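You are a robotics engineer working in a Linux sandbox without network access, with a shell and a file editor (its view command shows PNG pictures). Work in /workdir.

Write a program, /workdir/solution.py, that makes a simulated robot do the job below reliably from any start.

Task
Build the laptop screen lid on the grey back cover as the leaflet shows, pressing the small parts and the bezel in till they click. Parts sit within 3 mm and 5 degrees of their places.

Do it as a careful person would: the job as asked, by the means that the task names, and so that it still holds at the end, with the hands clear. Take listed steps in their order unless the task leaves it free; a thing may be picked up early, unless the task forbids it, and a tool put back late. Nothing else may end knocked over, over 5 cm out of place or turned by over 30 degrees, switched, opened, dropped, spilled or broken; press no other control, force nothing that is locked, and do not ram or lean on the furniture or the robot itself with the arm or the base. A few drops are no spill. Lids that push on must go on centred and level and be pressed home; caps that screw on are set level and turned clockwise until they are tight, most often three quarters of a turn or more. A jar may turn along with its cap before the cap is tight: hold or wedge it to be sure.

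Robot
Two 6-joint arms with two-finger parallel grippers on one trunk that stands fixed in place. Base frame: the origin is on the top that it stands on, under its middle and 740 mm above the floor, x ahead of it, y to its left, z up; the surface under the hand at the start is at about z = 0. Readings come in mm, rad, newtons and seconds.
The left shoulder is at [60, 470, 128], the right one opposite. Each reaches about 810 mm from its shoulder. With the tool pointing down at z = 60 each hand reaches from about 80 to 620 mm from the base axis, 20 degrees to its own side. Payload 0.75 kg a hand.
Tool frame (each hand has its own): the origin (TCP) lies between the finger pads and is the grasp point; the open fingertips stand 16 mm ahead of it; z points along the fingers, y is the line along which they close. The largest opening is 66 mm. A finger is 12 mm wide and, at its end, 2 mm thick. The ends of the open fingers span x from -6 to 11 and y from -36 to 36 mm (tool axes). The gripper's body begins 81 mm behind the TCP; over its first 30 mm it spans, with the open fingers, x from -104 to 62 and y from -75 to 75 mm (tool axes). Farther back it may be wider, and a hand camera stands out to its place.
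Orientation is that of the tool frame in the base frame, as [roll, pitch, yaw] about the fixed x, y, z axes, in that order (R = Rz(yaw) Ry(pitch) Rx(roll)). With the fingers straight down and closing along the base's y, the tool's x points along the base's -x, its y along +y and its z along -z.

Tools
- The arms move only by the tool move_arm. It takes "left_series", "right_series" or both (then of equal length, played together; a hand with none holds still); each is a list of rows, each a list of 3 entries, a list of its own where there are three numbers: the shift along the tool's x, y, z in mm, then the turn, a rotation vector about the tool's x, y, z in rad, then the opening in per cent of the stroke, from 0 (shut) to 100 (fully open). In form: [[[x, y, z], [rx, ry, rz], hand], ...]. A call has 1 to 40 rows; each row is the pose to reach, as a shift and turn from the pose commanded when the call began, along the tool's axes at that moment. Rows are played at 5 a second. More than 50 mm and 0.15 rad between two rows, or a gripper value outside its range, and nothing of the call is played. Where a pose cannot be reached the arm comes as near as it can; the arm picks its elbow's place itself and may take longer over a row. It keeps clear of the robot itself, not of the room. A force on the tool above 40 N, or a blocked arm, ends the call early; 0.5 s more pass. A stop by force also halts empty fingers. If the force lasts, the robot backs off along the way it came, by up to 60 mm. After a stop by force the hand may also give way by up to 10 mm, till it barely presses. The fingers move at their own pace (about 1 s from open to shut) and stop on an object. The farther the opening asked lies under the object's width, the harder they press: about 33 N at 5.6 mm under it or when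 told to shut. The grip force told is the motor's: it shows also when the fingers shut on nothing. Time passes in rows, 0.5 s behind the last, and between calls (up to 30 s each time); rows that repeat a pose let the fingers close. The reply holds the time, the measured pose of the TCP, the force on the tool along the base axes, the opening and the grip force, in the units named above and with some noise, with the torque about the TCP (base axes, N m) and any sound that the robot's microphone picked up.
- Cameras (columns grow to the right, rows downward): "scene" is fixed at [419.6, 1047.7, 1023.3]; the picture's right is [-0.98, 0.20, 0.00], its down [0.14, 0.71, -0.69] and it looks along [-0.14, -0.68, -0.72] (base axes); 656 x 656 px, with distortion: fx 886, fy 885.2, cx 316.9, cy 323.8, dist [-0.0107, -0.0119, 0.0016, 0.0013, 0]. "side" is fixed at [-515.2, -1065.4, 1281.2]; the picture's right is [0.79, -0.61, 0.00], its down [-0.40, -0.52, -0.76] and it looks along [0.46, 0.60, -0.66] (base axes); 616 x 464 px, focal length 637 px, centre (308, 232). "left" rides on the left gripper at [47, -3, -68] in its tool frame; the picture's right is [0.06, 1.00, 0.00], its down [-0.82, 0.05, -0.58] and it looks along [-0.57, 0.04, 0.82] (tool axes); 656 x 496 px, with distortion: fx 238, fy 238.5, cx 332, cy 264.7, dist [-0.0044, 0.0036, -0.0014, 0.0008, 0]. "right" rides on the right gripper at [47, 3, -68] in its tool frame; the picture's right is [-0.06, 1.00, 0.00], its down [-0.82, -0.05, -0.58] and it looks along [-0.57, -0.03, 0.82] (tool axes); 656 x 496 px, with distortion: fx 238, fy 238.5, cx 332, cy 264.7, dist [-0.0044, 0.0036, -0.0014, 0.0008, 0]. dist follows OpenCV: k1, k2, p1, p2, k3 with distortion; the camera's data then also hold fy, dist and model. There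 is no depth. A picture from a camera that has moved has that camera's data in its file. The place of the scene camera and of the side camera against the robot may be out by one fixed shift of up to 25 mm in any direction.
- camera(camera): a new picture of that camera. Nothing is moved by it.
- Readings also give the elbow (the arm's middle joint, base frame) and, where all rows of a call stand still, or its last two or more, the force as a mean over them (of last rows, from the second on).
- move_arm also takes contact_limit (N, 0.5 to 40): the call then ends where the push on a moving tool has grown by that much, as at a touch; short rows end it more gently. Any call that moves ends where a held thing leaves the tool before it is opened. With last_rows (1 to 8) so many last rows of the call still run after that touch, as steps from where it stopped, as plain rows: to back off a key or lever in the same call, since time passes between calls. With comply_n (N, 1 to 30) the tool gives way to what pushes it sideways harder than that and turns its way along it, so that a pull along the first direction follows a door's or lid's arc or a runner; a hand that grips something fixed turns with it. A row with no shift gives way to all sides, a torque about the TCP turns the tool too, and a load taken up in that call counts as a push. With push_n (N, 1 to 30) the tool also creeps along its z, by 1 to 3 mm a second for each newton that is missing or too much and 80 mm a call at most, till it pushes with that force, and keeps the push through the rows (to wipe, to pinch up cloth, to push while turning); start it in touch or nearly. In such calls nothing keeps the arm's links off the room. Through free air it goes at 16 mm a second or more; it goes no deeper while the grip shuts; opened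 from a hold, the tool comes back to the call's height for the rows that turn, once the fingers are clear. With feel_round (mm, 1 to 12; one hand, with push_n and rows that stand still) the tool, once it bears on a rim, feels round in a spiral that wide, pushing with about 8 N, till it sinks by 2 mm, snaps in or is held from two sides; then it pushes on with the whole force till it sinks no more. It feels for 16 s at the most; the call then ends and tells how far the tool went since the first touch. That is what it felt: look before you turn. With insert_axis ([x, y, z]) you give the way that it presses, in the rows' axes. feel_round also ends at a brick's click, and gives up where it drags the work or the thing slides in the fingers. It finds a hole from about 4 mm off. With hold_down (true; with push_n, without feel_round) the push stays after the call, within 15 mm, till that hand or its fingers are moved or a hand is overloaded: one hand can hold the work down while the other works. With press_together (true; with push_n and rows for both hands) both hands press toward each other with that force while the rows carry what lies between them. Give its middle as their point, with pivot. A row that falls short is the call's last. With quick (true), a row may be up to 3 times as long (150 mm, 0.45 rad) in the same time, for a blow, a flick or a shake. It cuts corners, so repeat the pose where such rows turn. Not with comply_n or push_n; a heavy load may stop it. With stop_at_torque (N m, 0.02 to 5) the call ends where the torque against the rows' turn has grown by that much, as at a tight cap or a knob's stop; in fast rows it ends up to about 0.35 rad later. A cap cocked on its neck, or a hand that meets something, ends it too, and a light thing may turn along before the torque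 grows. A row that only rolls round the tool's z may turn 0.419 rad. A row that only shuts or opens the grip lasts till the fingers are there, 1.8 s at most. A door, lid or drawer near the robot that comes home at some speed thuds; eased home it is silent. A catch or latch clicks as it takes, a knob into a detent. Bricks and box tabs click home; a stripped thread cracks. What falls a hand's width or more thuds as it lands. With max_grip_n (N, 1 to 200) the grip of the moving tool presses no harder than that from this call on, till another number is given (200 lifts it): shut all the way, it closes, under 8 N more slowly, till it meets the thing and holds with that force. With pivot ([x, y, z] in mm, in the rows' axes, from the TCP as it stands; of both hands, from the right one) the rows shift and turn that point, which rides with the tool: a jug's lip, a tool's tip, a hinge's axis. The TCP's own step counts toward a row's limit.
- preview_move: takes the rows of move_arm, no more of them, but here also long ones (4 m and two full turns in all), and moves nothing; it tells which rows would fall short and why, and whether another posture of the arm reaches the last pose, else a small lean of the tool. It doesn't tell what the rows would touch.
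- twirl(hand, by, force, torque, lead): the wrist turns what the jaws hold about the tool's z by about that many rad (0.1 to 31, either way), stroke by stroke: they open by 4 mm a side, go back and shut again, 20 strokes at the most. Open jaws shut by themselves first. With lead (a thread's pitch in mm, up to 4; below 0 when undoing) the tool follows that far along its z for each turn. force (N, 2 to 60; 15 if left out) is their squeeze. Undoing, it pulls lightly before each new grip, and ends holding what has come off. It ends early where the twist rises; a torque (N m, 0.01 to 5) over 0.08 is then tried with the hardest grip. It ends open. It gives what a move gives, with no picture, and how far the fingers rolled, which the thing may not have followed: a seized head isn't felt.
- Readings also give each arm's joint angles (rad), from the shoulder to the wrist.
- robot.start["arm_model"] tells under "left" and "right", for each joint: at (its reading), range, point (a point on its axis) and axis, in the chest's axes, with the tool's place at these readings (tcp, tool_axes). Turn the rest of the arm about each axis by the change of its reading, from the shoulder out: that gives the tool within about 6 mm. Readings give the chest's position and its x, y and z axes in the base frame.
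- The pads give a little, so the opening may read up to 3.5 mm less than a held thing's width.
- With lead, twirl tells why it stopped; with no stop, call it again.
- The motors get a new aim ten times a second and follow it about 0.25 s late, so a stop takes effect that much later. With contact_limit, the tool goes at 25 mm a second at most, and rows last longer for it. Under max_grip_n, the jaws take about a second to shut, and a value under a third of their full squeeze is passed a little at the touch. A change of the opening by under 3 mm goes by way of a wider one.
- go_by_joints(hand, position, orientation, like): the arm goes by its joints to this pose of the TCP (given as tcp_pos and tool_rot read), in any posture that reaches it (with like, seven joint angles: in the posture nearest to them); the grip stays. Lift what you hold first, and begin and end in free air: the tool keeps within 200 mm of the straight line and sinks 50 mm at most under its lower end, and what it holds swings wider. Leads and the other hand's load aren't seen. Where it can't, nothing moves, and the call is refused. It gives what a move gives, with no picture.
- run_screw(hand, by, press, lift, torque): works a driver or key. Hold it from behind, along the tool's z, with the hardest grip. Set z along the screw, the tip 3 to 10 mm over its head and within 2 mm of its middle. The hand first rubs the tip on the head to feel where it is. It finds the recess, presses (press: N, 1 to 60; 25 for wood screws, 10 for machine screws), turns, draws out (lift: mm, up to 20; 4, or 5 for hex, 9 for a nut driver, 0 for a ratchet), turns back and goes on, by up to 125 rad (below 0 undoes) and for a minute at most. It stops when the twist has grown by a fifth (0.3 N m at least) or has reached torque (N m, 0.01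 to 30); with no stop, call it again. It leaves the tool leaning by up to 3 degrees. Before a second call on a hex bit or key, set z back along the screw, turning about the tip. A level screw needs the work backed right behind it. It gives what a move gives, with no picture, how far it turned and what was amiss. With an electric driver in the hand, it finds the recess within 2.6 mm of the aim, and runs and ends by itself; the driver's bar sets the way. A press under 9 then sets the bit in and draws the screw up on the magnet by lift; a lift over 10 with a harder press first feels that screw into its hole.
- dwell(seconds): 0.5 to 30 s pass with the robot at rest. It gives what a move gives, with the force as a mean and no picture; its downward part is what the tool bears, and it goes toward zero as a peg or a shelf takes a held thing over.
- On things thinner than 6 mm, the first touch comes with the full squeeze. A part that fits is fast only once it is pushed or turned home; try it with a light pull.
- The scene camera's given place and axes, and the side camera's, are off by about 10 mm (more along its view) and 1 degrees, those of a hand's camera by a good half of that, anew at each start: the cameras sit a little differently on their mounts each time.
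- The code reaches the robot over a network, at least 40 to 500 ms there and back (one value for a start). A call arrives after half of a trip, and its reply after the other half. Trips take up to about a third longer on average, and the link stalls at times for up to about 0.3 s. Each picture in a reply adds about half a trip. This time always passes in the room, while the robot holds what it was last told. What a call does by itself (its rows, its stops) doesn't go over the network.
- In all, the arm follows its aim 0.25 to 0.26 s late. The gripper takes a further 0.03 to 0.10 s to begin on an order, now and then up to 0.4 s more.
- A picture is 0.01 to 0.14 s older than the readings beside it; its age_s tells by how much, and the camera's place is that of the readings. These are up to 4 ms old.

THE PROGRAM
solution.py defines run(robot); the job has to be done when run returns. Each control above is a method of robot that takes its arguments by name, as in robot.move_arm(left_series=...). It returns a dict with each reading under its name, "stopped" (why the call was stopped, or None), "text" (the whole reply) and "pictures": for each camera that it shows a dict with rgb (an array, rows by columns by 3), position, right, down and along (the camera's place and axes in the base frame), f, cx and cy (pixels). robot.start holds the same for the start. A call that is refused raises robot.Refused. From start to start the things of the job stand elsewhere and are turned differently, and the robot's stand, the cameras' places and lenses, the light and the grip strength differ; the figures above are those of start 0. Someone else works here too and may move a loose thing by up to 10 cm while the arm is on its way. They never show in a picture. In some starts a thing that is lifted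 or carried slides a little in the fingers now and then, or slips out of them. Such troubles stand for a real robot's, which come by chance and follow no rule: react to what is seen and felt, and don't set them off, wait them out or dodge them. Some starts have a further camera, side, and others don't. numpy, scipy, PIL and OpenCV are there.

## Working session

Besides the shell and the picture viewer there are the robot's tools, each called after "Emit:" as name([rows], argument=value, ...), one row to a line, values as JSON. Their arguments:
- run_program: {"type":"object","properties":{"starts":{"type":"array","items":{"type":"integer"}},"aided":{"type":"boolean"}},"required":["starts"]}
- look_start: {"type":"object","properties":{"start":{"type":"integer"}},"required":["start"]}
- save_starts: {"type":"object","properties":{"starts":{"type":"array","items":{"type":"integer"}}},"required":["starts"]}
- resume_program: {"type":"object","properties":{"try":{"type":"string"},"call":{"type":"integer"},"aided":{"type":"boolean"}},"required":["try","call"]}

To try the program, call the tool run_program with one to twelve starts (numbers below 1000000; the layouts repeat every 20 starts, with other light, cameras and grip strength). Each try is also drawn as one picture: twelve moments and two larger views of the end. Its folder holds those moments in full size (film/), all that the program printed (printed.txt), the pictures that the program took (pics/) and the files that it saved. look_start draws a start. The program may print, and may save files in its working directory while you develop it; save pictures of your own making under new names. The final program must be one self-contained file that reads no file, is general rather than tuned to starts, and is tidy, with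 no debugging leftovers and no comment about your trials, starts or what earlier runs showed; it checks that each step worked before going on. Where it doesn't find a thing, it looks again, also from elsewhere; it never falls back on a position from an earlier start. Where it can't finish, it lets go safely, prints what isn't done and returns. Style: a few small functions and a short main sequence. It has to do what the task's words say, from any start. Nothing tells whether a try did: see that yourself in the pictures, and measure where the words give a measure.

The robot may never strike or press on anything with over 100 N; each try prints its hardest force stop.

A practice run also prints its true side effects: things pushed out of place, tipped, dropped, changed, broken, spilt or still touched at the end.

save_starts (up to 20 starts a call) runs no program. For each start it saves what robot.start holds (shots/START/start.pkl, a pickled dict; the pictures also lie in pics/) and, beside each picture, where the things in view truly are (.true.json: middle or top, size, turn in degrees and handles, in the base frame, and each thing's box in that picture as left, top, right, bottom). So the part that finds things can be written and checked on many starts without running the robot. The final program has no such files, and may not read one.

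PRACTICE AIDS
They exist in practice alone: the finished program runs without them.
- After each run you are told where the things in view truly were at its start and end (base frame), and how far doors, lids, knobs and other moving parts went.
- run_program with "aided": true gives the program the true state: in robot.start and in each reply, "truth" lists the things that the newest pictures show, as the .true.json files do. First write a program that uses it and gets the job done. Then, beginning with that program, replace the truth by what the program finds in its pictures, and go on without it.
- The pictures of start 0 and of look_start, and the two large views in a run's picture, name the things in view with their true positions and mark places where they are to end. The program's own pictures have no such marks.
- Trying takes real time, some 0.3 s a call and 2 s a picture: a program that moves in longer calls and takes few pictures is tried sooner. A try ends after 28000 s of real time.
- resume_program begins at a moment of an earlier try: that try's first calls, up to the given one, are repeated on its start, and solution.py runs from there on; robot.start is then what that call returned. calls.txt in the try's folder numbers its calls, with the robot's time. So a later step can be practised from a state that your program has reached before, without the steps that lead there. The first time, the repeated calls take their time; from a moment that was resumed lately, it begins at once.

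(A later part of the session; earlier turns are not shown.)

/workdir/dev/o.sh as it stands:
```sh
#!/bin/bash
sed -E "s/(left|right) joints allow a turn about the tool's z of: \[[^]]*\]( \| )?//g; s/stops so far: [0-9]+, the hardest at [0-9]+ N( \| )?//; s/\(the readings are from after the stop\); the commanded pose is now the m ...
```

Emit:
run_program(starts=[0,2,3,8], aided=true)

```text
start 0: the program ran to its end; ended at 950 s after 447 calls; force stops 0; side effects: none; picture: runs/014_start0/film.png
truly, at the start (base frame, mm): new display panel middle [352.0, 73.0, 25.0], turned 7.0 degrees; left lid hinge middle [387.0, 324.0, 5.0], turned -4.0 degrees; hinge cap middle [130.0, 186.0, 4.0], turned -77.0 degrees; copper aerial middle [143.0, 117.0, 3.0], turned 63.0 degrees; white wire clip middle [258.0, -132.0, 3.0], turned -44.0 degrees; right lid hinge middle [518.0, -50.0, 5.0], turned 0.0 degrees; hinge cap middle [353.0, -167.0, 4.0], turned -88.0 degrees; copper aerial middle [169.0, -87.0, 3.0], turned -110.0 degrees; white wire clip middle [227.0, 137.0, 3.0], turned 168.0 degrees; green webcam board middle [363.0, 474.0, 3.0], turned 136.0 degrees; pink microphone middle [162.0, -187.0, 3.0], turned -168.0 degrees; gold lid catch middle [212.0, -172.0, 3.0], turned 37.0 degrees; new black bezel middle [375.0, -306.0, 17.0], turned 1.0 degrees; red bumper middle [141.0, 331.0, 4.0], turned -64.0 degrees; red bumper middle [489.0, -171.0, 4.0], turned -65.0 degrees; grey back cover middle [363.0, 50.0, 11.0], turned -90.0 degrees
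truly, at the end (base frame, mm): new display panel middle [381.0, 637.0, 11.0], turned 0.0 degrees; left lid hinge middle [309.0, 165.0, 14.0], turned -91.0 degrees; hinge cap middle [130.0, 186.0, 4.0], turned -77.0 degrees; copper aerial middle [454.0, -36.0, 12.0], turned 91.0 degrees; white wire clip middle [258.0, -132.0, 3.0], turned -44.0 degrees; right lid hinge middle [308.0, -66.0, 15.0], turned -90.0 degrees; hinge cap middle [353.0, -167.0, 4.0], turned -88.0 degrees; copper aerial middle [454.0, 134.0, 12.0], turned 91.0 degrees; white wire clip middle [227.0, 137.0, 3.0], turned 168.0 degrees; green webcam board middle [454.0, 49.0, 12.0], turned 89.0 degrees; pink microphone middle [454.0, 95.0, 12.0], turned -99.0 degrees; gold lid catch middle [201.0, -200.0, 3.0], turned 25.0 degrees; new black bezel middle [375.0, -306.0, 17.0], turned 1.0 degrees; red bumper middle [489.0, -171.0, 4.0], turned -65.0 degrees; thumb nut middle [388.0, 782.0, 63.0], turned -90.0 degrees; red brace middle [388.0, 850.0, 52.0], turned -90.0 degrees
catch: the lid does not show as it should
catch: the lid does not show as it should
catch: the lid does not show as it should
catch: the lid does not show as it should
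catch: the lid does not show as it should
catch: the lid does not show as it should
catch: the lid does not show as it should
catch: the lid does not show as it should
not fitted: catch, clip, clip, panel, bezel, cap, cap, bumper, bumper

start 2: the program ran to its end; ended at 347 s after 173 calls; force stops 2, the hardest at 46 N; side effects: sl cover is still touched; picture: runs/014_start2/film.png
truly, at the start (base frame, mm): new display panel middle [264.0, 301.0, 23.0], turned 108.0 degrees; left lid hinge middle [517.0, 90.0, 5.0], turned 180.0 degrees; hinge cap middle [197.0, -195.0, 4.0], turned 159.0 degrees; copper aerial middle [373.0, 145.0, 3.0], turned -170.0 degrees; white wire clip middle [146.0, 67.0, 3.0], turned -79.0 degrees; right lid hinge middle [518.0, -150.0, 5.0], turned 0.0 degrees; hinge cap middle [398.0, -287.0, 4.0], turned 15.0 degrees; copper aerial middle [327.0, -278.0, 3.0], turned 7.0 degrees; white wire clip middle [116.0, -206.0, 3.0], turned 63.0 degrees; green webcam board middle [83.0, -13.0, 3.0], turned 32.0 degrees; pink microphone middle [61.0, -120.0, 3.0], turned -20.0 degrees; gold lid catch middle [233.0, -242.0, 3.0], turned 40.0 degrees; new black bezel middle [376.0, -417.0, 17.0], turned 1.0 degrees; red bumper middle [222.0, -95.0, 4.0], turned 87.0 degrees; red bumper middle [393.0, -445.0, 4.0], turned -54.0 degrees; grey back cover middle [363.0, -50.0, 11.0], turned -90.0 degrees
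truly, at the end (base frame, mm): new display panel middle [264.0, 301.0, 23.0], turned 108.0 degrees; left lid hinge middle [307.0, 65.0, 14.0], turned -90.0 degrees; hinge cap middle [197.0, -195.0, 4.0], turned 159.0 degrees; copper aerial middle [430.0, 50.0, 14.0], turned 91.0 degrees; white wire clip middle [146.0, 67.0, 3.0], turned -79.0 degrees; right lid hinge middle [310.0, -166.0, 15.0], turned -89.0 degrees; hinge cap middle [398.0, -287.0, 4.0], turned 15.0 degrees; copper aerial middle [327.0, -278.0, 3.0], turned 7.0 degrees; white wire clip middle [116.0, -206.0, 3.0], turned 63.0 degrees; green webcam board middle [83.0, -13.0, 3.0], turned 32.0 degrees; pink microphone middle [61.0, -120.0, 3.0], turned -20.0 degrees; gold lid catch middle [233.0, -242.0, 3.0], turned 40.0 degrees; new black bezel middle [376.0, -417.0, 17.0], turned 1.0 degrees; red bumper middle [222.0, -95.0, 4.0], turned 87.0 degrees; red bumper middle [393.0, -445.0, 4.0], turned -54.0 degrees; grey back cover middle [363.0, -50.0, 11.0], turned -89.0 degrees
aerial: the left arm was stopped: stopped in row 5 (left hand): the force on the tool passed its limit at 46 N (the readings are from after the stop); the commanded pose is now the measured one
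the left arm was stopped: stopped in row 5 (left hand): the force on the tool passed its limit at 44 N (the readings are from after the stop); the commanded pose is now the measured one
not fitted: aerial, aerial, microphone, webcam, catch, clip, clip, panel, bezel, cap, cap, bumper, bumper

start 3: the program ran to its end; ended at 884 s after 472 calls; force stops 0; side effects: none; picture: runs/014_start3/film.png
truly, at the start (base frame, mm): new display panel middle [152.0, 114.0, 15.0], turned -85.0 degrees; left lid hinge middle [518.0, 0.0, 5.0], turned -180.0 degrees; hinge cap middle [456.0, 103.0, 4.0], turned 6.0 degrees; copper aerial middle [288.0, 143.0, 3.0], turned 151.0 degrees; white wire clip middle [332.0, 112.0, 3.0], turned 129.0 degrees; right lid hinge middle [518.0, -200.0, 5.0], turned 0.0 degrees; hinge cap middle [188.0, -98.0, 4.0], turned -7.0 degrees; copper aerial middle [385.0, -459.0, 3.0], turned -127.0 degrees; white wire clip middle [516.0, -307.0, 3.0], turned -41.0 degrees; pink microphone middle [284.0, -307.0, 3.0], turned 148.0 degrees; gold lid catch middle [188.0, -285.0, 3.0], turned 40.0 degrees; new black bezel middle [378.0, -465.0, 17.0], turned 0.0 degrees; red bumper middle [375.0, 114.0, 4.0], turned -65.0 degrees; red bumper middle [149.0, -168.0, 4.0], turned 156.0 degrees; grey back cover middle [363.0, -100.0, 11.0], turned -90.0 degrees; screen lid leaflet middle [649.0, -100.0, 133.0], turned -90.0 degrees
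truly, at the end (base frame, mm): new display panel middle [391.0, 448.0, 11.0], turned -120.0 degrees; left lid hinge middle [309.0, 17.0, 14.0], turned -90.0 degrees; hinge cap middle [456.0, 103.0, 4.0], turned 6.0 degrees; copper aerial middle [455.0, -14.0, 12.0], turned 91.0 degrees; white wire clip middle [332.0, 112.0, 3.0], turned 129.0 degrees; right lid hinge middle [309.0, -215.0, 15.0], turned -90.0 degrees; hinge cap middle [188.0, -98.0, 4.0], turned -7.0 degrees; copper aerial middle [455.0, -184.0, 12.0], turned 90.0 degrees; white wire clip middle [516.0, -307.0, 3.0], turned -41.0 degrees; green webcam board middle [455.0, -99.0, 12.0], turned -88.0 degrees; pink microphone middle [455.0, -53.0, 12.0], turned -89.0 degrees; gold lid catch middle [159.0, -322.0, 3.0], turned 32.0 degrees; new black bezel middle [378.0, -465.0, 17.0], turned 0.0 degrees; red bumper middle [375.0, 114.0, 4.0], turned -65.0 degrees; red bumper middle [149.0, -168.0, 4.0], turned 156.0 degrees; mini computer leaflet middle [649.0, 700.0, 133.0], turned -90.0 degrees
catch: the lid does not show as it should
catch: the lid does not show as it should
catch: the lid does not show as it should
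catch: the lid does not show as it should
catch: the lid does not show as it should
catch: the lid does not show as it should
catch: the lid does not show as it should
catch: the lid does not show as it should
not fitted: catch, clip, clip, panel, bezel, cap, cap, bumper, bumper

start 8: the program ran to its end; ended at 1324 s after 691 calls; force stops 0; side effects: sl bezel on the floor; picture: runs/014_start8/film.png
truly, at the start (base frame, mm): new display panel middle [403.0, 396.0, 20.0], turned -85.0 degrees; left lid hinge middle [518.0, 100.0, 5.0], turned -180.0 degrees; hinge cap middle [428.0, 211.0, 4.0], turned -112.0 degrees; copper aerial middle [176.0, 267.0, 3.0], turned 13.0 degrees; white wire clip middle [147.0, 35.0, 3.0], turned -123.0 degrees; right lid hinge middle [518.0, -100.0, 5.0], turned 0.0 degrees; hinge cap middle [345.0, -335.0, 4.0], turned -149.0 degrees; copper aerial middle [119.0, -175.0, 3.0], turned 160.0 degrees; white wire clip middle [341.0, -246.0, 3.0], turned -93.0 degrees; green webcam board middle [212.0, 47.0, 3.0], turned 95.0 degrees; pink microphone middle [396.0, -256.0, 3.0], turned 174.0 degrees; gold lid catch middle [424.0, -201.0, 3.0], turned 154.0 degrees; new black bezel middle [377.0, -382.0, 14.0], turned -2.0 degrees; red bumper middle [276.0, 211.0, 4.0], turned -148.0 degrees; red bumper middle [305.0, -187.0, 4.0], turned 164.0 degrees; grey back cover middle [363.0, 0.0, 11.0], turned -90.0 degrees
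truly, at the end (base frame, mm): new display panel middle [350.0, 533.0, 11.0], turned -60.0 degrees; left lid hinge middle [309.0, 116.0, 15.0], turned -90.0 degrees; hinge cap middle [428.0, 211.0, 4.0], turned -112.0 degrees; copper aerial middle [455.0, 85.0, 12.0], turned -89.0 degrees; white wire clip middle [147.0, 35.0, 3.0], turned -123.0 degrees; right lid hinge middle [309.0, -116.0, 14.0], turned -90.0 degrees; hinge cap middle [345.0, -335.0, 4.0], turned -149.0 degrees; copper aerial middle [451.0, -88.0, 14.0], turned -86.0 degrees; white wire clip middle [341.0, -246.0, 3.0], turned -93.0 degrees; green webcam board middle [212.0, 47.0, 3.0], turned 95.0 degrees; pink microphone middle [396.0, -256.0, 3.0], turned 174.0 degrees; gold lid catch middle [424.0, -201.0, 3.0], turned 154.0 degrees; new black bezel middle [534.0, -666.0, -736.0], turned 0.0 degrees; red bumper middle [276.0, 211.0, 4.0], turned -148.0 degrees; red bumper middle [305.0, -187.0, 4.0], turned 164.0 degrees; open computer case middle [388.0, 800.0, 32.0], turned -90.0 degrees
aerial: the aerial does not sit in its seat
aerial: the aerial is not where it was seen
aerial: the aerial could not be lined up
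aerial: no aerial was found
aerial: no aerial was found
aerial: no aerial was found
aerial: the bezel is not where it was seen
aerial: the bezel cannot be set aside
aerial: the bezel cannot be set aside
aerial: the bezel cannot be set aside
aerial: the bezel cannot be set aside
not fitted: aerial, microphone, webcam, catch, clip, clip, panel, bezel, cap, cap, bumper, bumper
```

```bash
cd /workdir && ./dev/o.sh runs/014_start0/out.txt | grep -v "  large" | sed -E 's/ +/ /g; s/\[ /[/g' | cut -c1-330 | awk 'NR>45' | head -150
```

```text
[31 64s] see panel 17 0.86/443 [-0.5 1. -0.4 -0. 0. -0. ] [-10.7 22.2 14.2 -0. -1.8 97.2]
[31 64s] fix left 17 0.69/283 [-0.8 0.4 -0.2 0.1 0.1 0.1]
[31 64s] see panel 19 0.90/648 [0.7 0.9 -1.1 -0. -0. 0. ] [-10. 23.1 13.2 -0.1 -1.8 97.2]
[31 64s] fix left 19 0.81/354 [-0.5 0.3 -0.1 -0.1 0.1 0. ]
[31 64s] see panel 21 0.88/607 [0.6 -0. -0.3 0.3 0. -0.1] [-9.5 23.1 12.8 -0.1 -2.1 97.2]
[31 64s] fix left 21 0.77/191 [-0.2 -0.2 0.5 -0. -0.1 -0.1]
[31 64s] travel left [275. 470. 200. 0. 0. 91.7] [86.]
[32 75s] travel right [254.9 -379.1 212. 0. 0. 25. ] [136.]
[34 78s] travel right [78.7 -255.8 212. 0. 0. 85. ] [160.]
[36 82s] travel right [91.8 -106.4 212. 0. 0. 85. ] [115.]
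[38 84s] travel right [294.6 -190.4 212. 0. 0. 50. ] [114.]
[40 87s] travel right [412.6 -375.5 212. 0. 0. 15. ] [217.]
[42 90s] travel right [558.1 -513.6 190. 0. 0. -5. ] [273.]
[44 93s] travel right [523.6 -282.7 190. 0. 0. 22. ] [237.]
[46 96s] travel right [394.6 -98.4 190. 0. 0. 48. ] [176.]
[48 99s] travel right [189.4 13. 190. 0. 0. 75. ] [150.]
[50 102s] travel right [345.5 -53.8 170. 0. 15. -2.1] [152.]
[52 114s] travel right [335.5 -53.4 130. 0. 0. 77.9] [118.]
[54 118s] travel right [405.8 -46. 90. 0. 10. 157.9] [75.]
[56 122s] travel right [298.8 38. 90. 0. -10. -2.1] [55.]
[58 128s] travel right [366.6 -24.6 110. 0. 10. -72.1] [58.]
[60 132s] see panel 52 0.88/770 [-2.4 -2.8 -0.7 -0.4 0.1 0.2] [-11.8 20.2 12.2 0.1 -1.7 97.3]
[60 132s] fix right 52 0.81/527 [0.7 2.5 0.7 0.4 -0. -0.1]
[60 132s] see panel 54 0.78/525 [-0.8 3.9 2.6 0.5 0. -0. ] [-12.7 24.1 14.8 0. -2.1 97.3]
[60 132s] fix right 54 0.67/513 [0.4 -0.3 -0.8 -0.1 -0.4 -0.2]
[60 132s] see panel 56 0.82/772 [-0. 1.9 -0.2 0.3 -0.8 0.1] [-12.8 26. 14.6 -0.8 -2.4 97.4]
[60 132s] fix right 56 0.78/344 [2.4 -2. -0.5 -0.4 1. -0.1]
[60 132s] see panel 58 0.81/514 [1.4 -3.2 0.2 -0. 0.5 -0. ] [-11.2 22.9 14.9 -0.3 -2.4 97.3]
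[60 132s] fix right 58 0.76/461 [1. 0.9 -0.7 -0.3 0.1 -0.2]
[60 132s] see panel 60 0.82/530 [-0.5 0.3 -1.4 -0.3 0.3 -0.1] [-11.7 23.2 13.5 -0. -2.1 97.2]
[60 132s] fix right 60 0.79/277 [-0.1 0.3 0.2 -0.1 -0.2 -0.1]
[60 132s] see panel 52 0.88/773 [0.8 0.4 -0.3 -0.2 -0. -0. ] [-10.9 23.7 13.2 -0. -1.9 97.2]
[60 132s] fix right 52 0.81/526 [0. -0.3 0.2 0.1 0. -0. ]
[60 132s] see panel 54 0.79/527 [-0.4 -0. 1. 0.2 0.1 -0.1] [-11.3 23.6 14.2 -0. -2. 97.2]
[60 132s] fix right 54 0.67/513 [-0.2 0.1 -0.1 -0.1 -0.2 -0.1]
[60 132s] see panel 56 0.82/773 [-0. 0.2 -0. -0. 0. 0. ] [-11.4 23.8 14.2 0. -2. 97.2]
[60 132s] fix right 56 0.78/345 [0.2 -0.2 -0.1 0. 0.1 0.1]
[60 132s] see panel 58 0.81/515 [0.9 -0.4 0.2 0.1 -0.1 0.1] [-10.4 23.5 14.4 -0.1 -2.1 97.3]
[60 132s] fix right 58 0.76/461 [0.2 -0. -0.5 -0.1 0.1 -0.1]
[60 132s] see panel 60 0.83/536 [-1. -0.2 -1. -0.2 0.1 -0. ] [-11.4 23.3 13.4 0. -1.9 97.2]
[60 132s] fix right 60 0.79/277 [-0. 0.2 0.2 -0. -0.1 -0. ]
[60 132s] see panel 34 0.75/99 [1.9 -1.2 -1.1 -0.2 -0. -0.1] [-9.5 22.2 12.3 0. -1.7 97.1]
[60 132s] fix right 34 0.77/99 [-0.7 -0.8 0.2 0.1 0.1 0. ]
[60 132s] see panel 36 0.79/132 [1.7 -0.2 0.5 -0. 0. -0.2] [-7.7 22. 12.8 0.1 -1.7 96.9]
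[60 132s] fix right 36 0.69/59 [-0.6 0.4 0. 0.1 0. 0.3]
[60 132s] see panel 38 0.85/226 [-0.3 0.9 -0.5 -0.1 -0.1 0.1] [-8.1 22.9 12.3 -0. -1.6 97. ]
[60 132s] fix right 38 0.68/488 [-0.7 2. -0.3 -0.1 -0.1 0.1]
[60 132s] see panel 40 0.83/310 [-2.4 0.8 -0.4 -0.2 0.2 0.1] [-10.5 23.6 11.9 0.2 -1.3 97.1]
[60 132s] fix right 40 0.71/403 [-0.2 0.4 0. 0.1 -0.1 0. ]
[60 132s] see panel 42 0.84/230 [-1.2 -1.4 -0.8 -0.1 -0.2 0.2] [-11.7 22.2 11.1 -0. -1.3 97.3]
[60 132s] fix right 42 0.64/273 [0.1 0.7 0.3 0.2 -0. -0.1]
[60 132s] see panel 46 0.82/217 [0. 0.5 1.5 0.2 -0.1 0.1] [-11.7 22.7 12.6 -0.2 -1.4 97.4]
[60 132s] fix right 46 0.72/282 [-0.3 -0.2 0. 0.1 -0.1 0. ]
[60 132s] see panel 48 0.81/668 [1. 1. 1.3 0.2 0.2 -0.1] [-10.7 23.8 13.9 0. -1.7 97.3]
[60 132s] fix right 48 0.72/509 [0.2 -0. 0.1 -0. 0.1 0.1]
[60 132s] see panel 50 0.88/544 [0.6 -0.3 0.4 0.2 -0. -0.1] [-10.1 23.5 14.3 -0. -1.9 97.1]
[60 132s] fix right 50 0.75/505 [0.1 -0.1 -0.3 0. 0. 0. ]
[60 132s] see leaflet 19 0.66/75 [1.6 -5.8 1.6 -0.2 -0.3 -0.3] [191.8 -5.7 1.6 -0.3 -54.3 -0.1]
[60 132s] see leaflet 48 0.73/74 [-1.6 5.3 1.6 0.5 -0.2 0.6] [190. -0.5 3.2 0.6 -54.4 -0.2]
[60 132s] see leaflet 5 0.76/90 [0.5 -2.9 -0.1 0.5 -0.3 -0.1] [190.6 -3.3 3.1 1.6 -54.7 -1. ]
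[60 132s] loose [5, 7, 9] aerial -193,-138 3.5~1; aerial -219,68 3.3~2; bezel 12,-356 1.0~0; bumper -223,281 3.3~1; bumper 126,-221 2.8~0; cap -232,136 1.9~1; cap -10,-219 1.8~2; catch -150,-223 2.1~1; clip -105,-182 1.5~0; left hinge 26,238 5.4~1; long bar 100,-389 2.2; long bar -69,-387 1.8; microphone -201,-238 2.4~1; panel -
[60 132s] ===== left hinge
[60 132s] travel right [275. -470. 200. 0. 0. -91.7] [96.]
[61 163s] travel left [245.1 607.2 205.5 -0. 0. 36.1] [128.]
[63 166s] travel left [443.4 611.5 205.5 0. 0. 20. ] [164.]
[65 169s] == move panel left 0.9 grasp [3. 85.3 7. 0. 0. 180. ] from [360.3 79.2 14.3 -0. -1.9 95. ] to [409.5 642.1 0. 0. 0. 87.9]
[65 169s] travel left [275. 74.5 61.4 0. 1.9 -85. ] [29.]
[67 175s] fix left 67 0.81/171 [-0.7 -0.5 0.3 -0.2 -0.1 -0.2]
[67 175s] see panel 67 0.78/274 [-0.4 -0.7 -0.3 -0.1 -0.1 -0.1] [-10.5 22.8 14.1 -0.2 -1.7 97.1]
[67 175s] see bezel 67 0.75/254 [-1. -2.6 -2.2 0.4 0.1 -0.2] [11. -359. 10.6 0. -0.1 90.8]
[70 179s] fix left 70 0.65/49 [-0.3 0.5 0. -0.1 0.2 0. ]
[70 179s] see panel 70 0.88/158 [0.5 -0.5 -0.2 0.1 0. 0.1] [-10. 22.3 13.9 -0.2 -1.8 97.2]
[70 179s] see bezel 70 0.80/84 [0.1 0.6 0.6 0. -0.1 -0. ] [11. -358.4 11.2 -0.1 -0.1 90.8]
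[71 180s] at grasp [0.6 0.7 -0.3 1. 0. 0.1] bias [0. 0. 0.1 0.1 0.1 -0.9]
[72 182s] width 0.9
[74 184s] fix left 74 0.60/15 [0.3 -0.2 0.1 0. -0. 0. ]
[74 184s] see panel 74 0.82/151 [-0.3 -0.4 -1.4 -0.2 1. 0.1] [-12.2 24.1 35.7 1.2 -2.5 97.3]
[74 184s] TRUE panel [-12. 25. 29. 0. 0. 97.] tilt 3 [29.0, 64.0] est-true [-0.2 -0.9 6.7] cover [array([0., 0.])]
[74 184s] travel left [324.5 648. 32.2 1. -0.8 -92.3] [-20. -15. -25. -16. -11. -11. 64.]
[78 200s] press 0 [-0.6 -1.5 0.8 -0.4 0.6 0. ] [-2.5, -0.3, 7.5] 0.9
[79 202s] press 2 [-0.5 -1.6 0.7 -0.6 0.8 -0. ] [-2.6, -1.6, 5.8] 0.9
[83 207s] fix left 83 0.59/115 [-0.3 0.6 -0.4 0.3 0.3 0. ]
[83 207s] see panel 83 0.84/194 [-0.3 1.6 1.4 0.8 -0.9 -0.2] [17.5 587.7 2.2 -0. -0.2 89.7]
[83 207s] == move left hinge left 0.0 grasp [-20.5 0. 2.5 0. 0. 180. ] from [403.9 292.3 -0. -0. -0. 83.7] to [285.1 170.8 9. 0. 0. -2.1]
[83 207s] travel left [401.7 271.9 42.5 0. 0. -96.3] [23.]
[85 211s] fix left 85 0.71/522 [-0.2 -0.5 -1.2 -0.1 0.1 -0.2]
[85 211s] see bezel 85 0.92/145 [0.1 1.7 0.4 0. 0. 0. ] [11. -356.7 11.7 -0. -0.2 90.8]
[85 211s] loose [85] aerial -193,-138 3.5~1; aerial -219,68 3.3~2; bezel 11,-357 1.0~1; bumper -223,281 3.3~1; bumper 126,-221 2.8~0; cap -232,136 1.9~1; cap -10,-219 1.8~2; catch -150,-223 2.1~1; clip -105,-182 1.5~0; left hinge 25,239 5.4~0; long bar 100,-389 2.2; long bar -69,-387 1.8; microphone -201,-238 2.4~1; panel 17,588
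[85 211s] see left hinge 85 0.82/174 [-0. -0. -0.2 0. -0.2 0. ] [25.2 238.6 -0.7 -0.3 -0. 85.6]
[88 215s] fix left 88 0.63/237 [-0.3 -0.3 0. 0. 0.1 0.1]
[88 215s] see left hinge 88 0.71/147 [-0.3 -0.2 0.2 0. -0.2 0.3] [25. 238.4 -0.5 -0.5 -0.1 85.9]
[89 216s] at grasp [0.2 -0.2 0.5 -0.2 -0.5 0.1] bias [-0. -0.9 0.3 0. -0.8 -1.1]
[90 218s] width 24.9
[92 220s] fix left 92 0.71/282 [0.3 0.1 -0.4 -0.1 -0.1 -0.1]
[92 220s] see left hinge 92 0.75/155 [0. -0. 0.1 -0. -1.1 0.3] [24.2 238.7 25.7 -1.1 -0.1 86. ]
[92 220s] TRUE left hinge [24.5 238.8 26. 0. 0. 86. ] tilt 0 [26.0, 36.0] est-true [-0.3 -0.1 -0.3] cover [array([0., 0.])]
[92 220s] travel left [264.8 171.6 35.9 -1.1 0.1 177.6] [27.]
[94 225s] fix left 94 0.58/158 [0.1 -0.7 0.1 0.4 -0.2 -0. ]
[94 225s] see left hinge 94 0.68/141 [-0. -0. -0. -1. 0.4 0.2] [-88.4 110.6 34.4 -0.8 -0.1 -0.1]
[94 225s] miss [0.4 0.7 -17.2 0.3 -0.2 0.1]
[94 225s] TRUE left hinge [-88.1 110.6 34. 0. 0. -1. ] tilt 1 [34.0, 44.0] est-true [-0.3 -0.1 0.4] cover [array([0., 0.])]
[97 229s] fix left 97 0.58/151 [-0.1 -0.4 0.3 0.1 0.1 0.1]
[97 229s] see left hinge 97 0.78/163 [0. 0. -0. 0.4 0.2 -0. ] [-88.3 110.8 18.4 -0. 0.2 -0.1]
[97 229s] miss [0.3 0.4 -1.2 -0.4 -0.5 0.1]
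[97 229s] TRUE left hinge [-88.1 110.6 18. 0. 0. -1. ] tilt 1 [18.0, 28.0] est-true [-0.3 0.2 0.4] cover [array([0., 0.])]
[98 231s] press 0 [-0.5 -0.1 1.1 0.9 0.7 0.1] [-1.1, -0.3, 2.5] 24.9
[99 233s] TEXT heard: snap
[99 233s] press 1.5 [-0.2 -0.5 0.7 0.8 0.7 0.1] [-0.8, 0.6, 1.2] 24.9
[103 238s] fix left 103 0.59/160 [-0.4 -0.4 -0.1 0.5 -0.1 0. ]
[103 238s] see left hinge 103 0.90/188 [-0.7 -0.4 -0. -0.4 0.1 -0.2] [-89.3 111.7 9. -0.4 0.1 -0.2]
[103 238s] SITS left hinge 0.9 [-0.7 -0.4 -0. -0.4 0.1 -0.2]
[103 238s] TRUE left hinge [-89.1 112.6 9. 0. 0. -1. ] tilt 0 [9.0, 18.0] est-true [-0.3 -0.9 -0. ] cover [array([0., 0.])]
[103 238s] ===== right hinge
[103 238s] == move right hinge right 0.7 grasp [-20.5 0. 3.2 0. 10. 180. ] from [515.3 -84.5 0. -0. 0. 87.7] to [276.9 -53.5 9. 0. 0. -2.1]
[103 238s] travel left [275. 470. 200. 0. 0. -91.7] [27.]
[104 243s] travel right [514.5 -104.9 43.2 0. 10. -92.3] [36.]
[106 246s] fix right 106 0.67/175 [1. -0.4 0.1 0.6 -0.2 0. ]
[106 246s] see bezel 106 0.83/150 [1.3 0.2 -2.1 0.3 -0.1 0.3] [12.4 -356.4 9.5 -0.1 -0.5 91.1]
[106 246s] loose [106] aerial -193,-138 3.5~1; aerial -219,68 3.3~2; bezel 12,-356 1.0~1; bumper -223,281 3.3~1; bumper 127,-220 2.8~1; cap -232,136 1.9~1; cap -10,-219 1.8~2; catch -150,-223 2.1~1; clip -105,-182 1.5~0; long bar 100,-389 2.2; long bar -69,-387 1.8; microphone -201,-238 2.4~1; panel 17,588 1.0~1; right hinge 151
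[106 246s] see right hinge 106 0.85/196 [0. -0. -0.1 0.1 0.2 -0. ] [151.2 -134.8 -0.6 0.2 -0.1 90.1]
[109 251s] fix right 109 0.54/78 [-0.5 0.4 0.2 -0.1 -0.4 0.1]
[109 251s] see bezel 109 0.77/73 [0. 0.8 0.7 -0.1 -0.2 0.1] [12.4 -355.6 10.3 -0.3 -0.4 91.2]
[109 251s] see right hinge 109 0.81/175 [-0.1 -0. 0.4 0. 0.1 -0. ] [151.1 -134.8 -0.1 0.3 -0.2 90. ]
[111 254s] at grasp [-0.8 -0.2 0. 0.1 0.9 0.4] bias [0.1 -0.3 0.6 0.8 0.3 -0.6]
[112 255s] width 24.9
[114 257s] fix right 114 0.63/138 [0.3 -0.2 0.3 0.3 -0. -0.1]
[114 257s] see right hinge 114 0.76/166 [-0.4 0.2 0.1 0.2 1.9 0.4] [152.1 -134.2 25.6 1.4 -0.8 90.3]
[114 257s] TRUE right hinge [151. -135. 25. 0. 0. 90.] tilt 0 [25.0, 34.0] est-true [1.1 0.8 0.6] cover []
[114 257s] travel right [256.5 -52.9 37.1 2. 9.8 177.9] [17.]
[117 268s] fix right 117 0.68/181 [0.5 -0.1 -0.6 -0.3 -0.2 -0.1]
[117 268s] see right hinge 117 0.73/160 [-0.1 -0.1 0.1 0.9 -0.3 -0.1] [-88.7 -113.8 33.2 0.5 -0.3 -0.2]
[117 268s] miss [0.5 2.4 -16.2 -0.1 0.2 0.2]
[117 268s] TRUE right hinge [-89. -113. 32. 0. 0. 0.] tilt 2 [32.0, 43.0] est-true [0.3 -0.8 1.2] cover [array([0., 0.])]
[121 273s] fix right 121 0.66/160 [0. 0. 0.1 -0.1 -0. 0. ]
[121 273s] see right hinge 121 0.63/135 [0.2 -0.2 1.4 -1.6 -3.1 -0.3] [-88.5 -111.2 18.2 -1.4 -3.2 -0.2]
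[121 273s] miss [0.2 -0.2 -1.2 1.9 2.9 0.3]
[121 273s] TRUE right hinge [-89. -110. 15. 0. 0. 0.] tilt 2 [15.0, 27.0] est-true [0.5 -1.2 3.2] cover [array([0., 0.])]
[126 278s] fix right 126 0.65/178 [0. -0.4 0.2 0.1 0. -0. ]
[126 278s] see right hinge 126 0.71/156 [-0.3 0.3 -1.3 1.7 2.9 0.5] [-88.8 -111.9 16.3 1.4 3.1 0.5]
[126 278s] miss [0.5 0.5 0.7 -1.1 -3.2 -0.4]
[126 278s] TRUE right hinge [-89.1 -111.6 9. 0. 0. 1. ] tilt 4 [9.0, 28.0] est-true [0.2 -0.3 7.3] cover [array([0., 0.])]
[129 281s] fix right 129 0.67/164 [-0.1 0.2 -0.1 -0. 0. -0. ]
[129 281s] see right hinge 129 0.60/132 [0.1 -0.2 0.8 -0.1 -2. -0.6] [-88.4 -111.7 17.7 0.2 -2.3 -0.5]
[129 281s] miss [0.2 0.3 -0.8 0.3 2.1 0.5]
[129 281s] TRUE right hinge [-89. -111. 15. 0. 0. 0.] tilt 2 [15.0, 27.0] est-true [0.6 -0.7 2.7] cover [array([0., 0.])]
[130 284s] press 0 [-0.1 0.2 1.9 -0.4 -2. -0.6] [-1.5, -2.7, 3.0] 24.9
[131 286s] press 1.5 [0.1 0.7 1.8 -0.3 -2. -0.5] [-0.7, -0.7, 2.8] 24.9
[135 290s] fix right 135 0.70/219 [-0.1 0.3 -0.2 -0.3 0.1 -0.1]
[135 290s] see right hinge 135 0.90/212 [-0.2 0.5 0.6 1. -0. -0.3] [-88.8 -111.7 9.6 1. 0. -0.3]
[135 290s] SITS right hinge 0.9 [-0.2 0.5 0.6 1. -0. -0.3]
```

```bash
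cd /workdir && wc -l src/*.py dev/*.py && cat dev/build.sh && cat dev/o.sh && ls runs | tail -20
```

```text
    15 src/00_head.py
    70 src/10_geometry.py
    45 src/25_view.py
   196 src/30_fit.py
    92 src/35_things.py
   103 src/40_kinematics.py
    49 src/42_room.py
   190 src/45_arm.py
   145 src/50_search.py
   147 src/60_bench.py
   113 src/65_survey.py
    94 src/70_plan.py
   185 src/80_handling.py
   159 src/90_job.py
    35 dev/R.py
    33 dev/S.py
    16 dev/a1.py
    38 dev/ba.py
    47 dev/ba2.py
    31 dev/ba3.py
    24 dev/base0.py
    57 dev/base1.py
    28 dev/cal.py
    18 dev/cal5.py
    71 dev/debug.py
    54 dev/edge0.py
   110 dev/exp1.py
    70 dev/exp2.py
    19 dev/exp3.py
    20 dev/kin.py
    33 dev/lib.py
    21 dev/m_bezel.py
    51 dev/m_finger.py
    29 dev/m_hinge.py
    17 dev/m_panel.py
    15 dev/mont.py
    61 dev/new.py
     9 dev/survey.py
    14 dev/t.py
    11 dev/u.py
    11 dev/v.py
    35 dev/vis0.py
  2581 total
#!/bin/bash
# build.sh            -> final solution.py (debug lines '#> ' stripped)
# build.sh dev [more] -> debug lines on, dev/debug.py and more files appended
cd /workdir; python3 - "$@" <<'PY'
import sys,glob,re
dev=sys.argv[1:2]==['dev']
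parts=[open(f).read().strip('\n') for f in sorted(glob.glob('src/*.py'))+(['dev/debug.py']+sys.argv[2:])*dev]
s='\n\n\n'.join(parts)+'\n'
s=s.replace('#> ','') if dev else re.sub(r'(?m)^ *#> .*\n','',s)
compile(s,'solution.py','exec');open('solution.py','w').write(s);print(s.count('\n'),'lines')
PY
#!/bin/bash
sed -E "s/(left|right) joints allow a turn about the tool's z of: \[[^]]*\]( \| )?//g; s/stops so far: [0-9]+, the hardest at [0-9]+ N( \| )?//; s/\(the readings are from after the stop\); the commanded pose is now the measured one//" "$1" | grep -vE 'TEXT *$'
012_start44
012_start45
012_start46
012_start47
012_start49
012_start51
012_start55
012_start56
013_start48
013_start50
013_start52
013_start53
013_start54
013_start57
013_start58
013_start59
014_start0
014_start2
014_start3
014_start8
```

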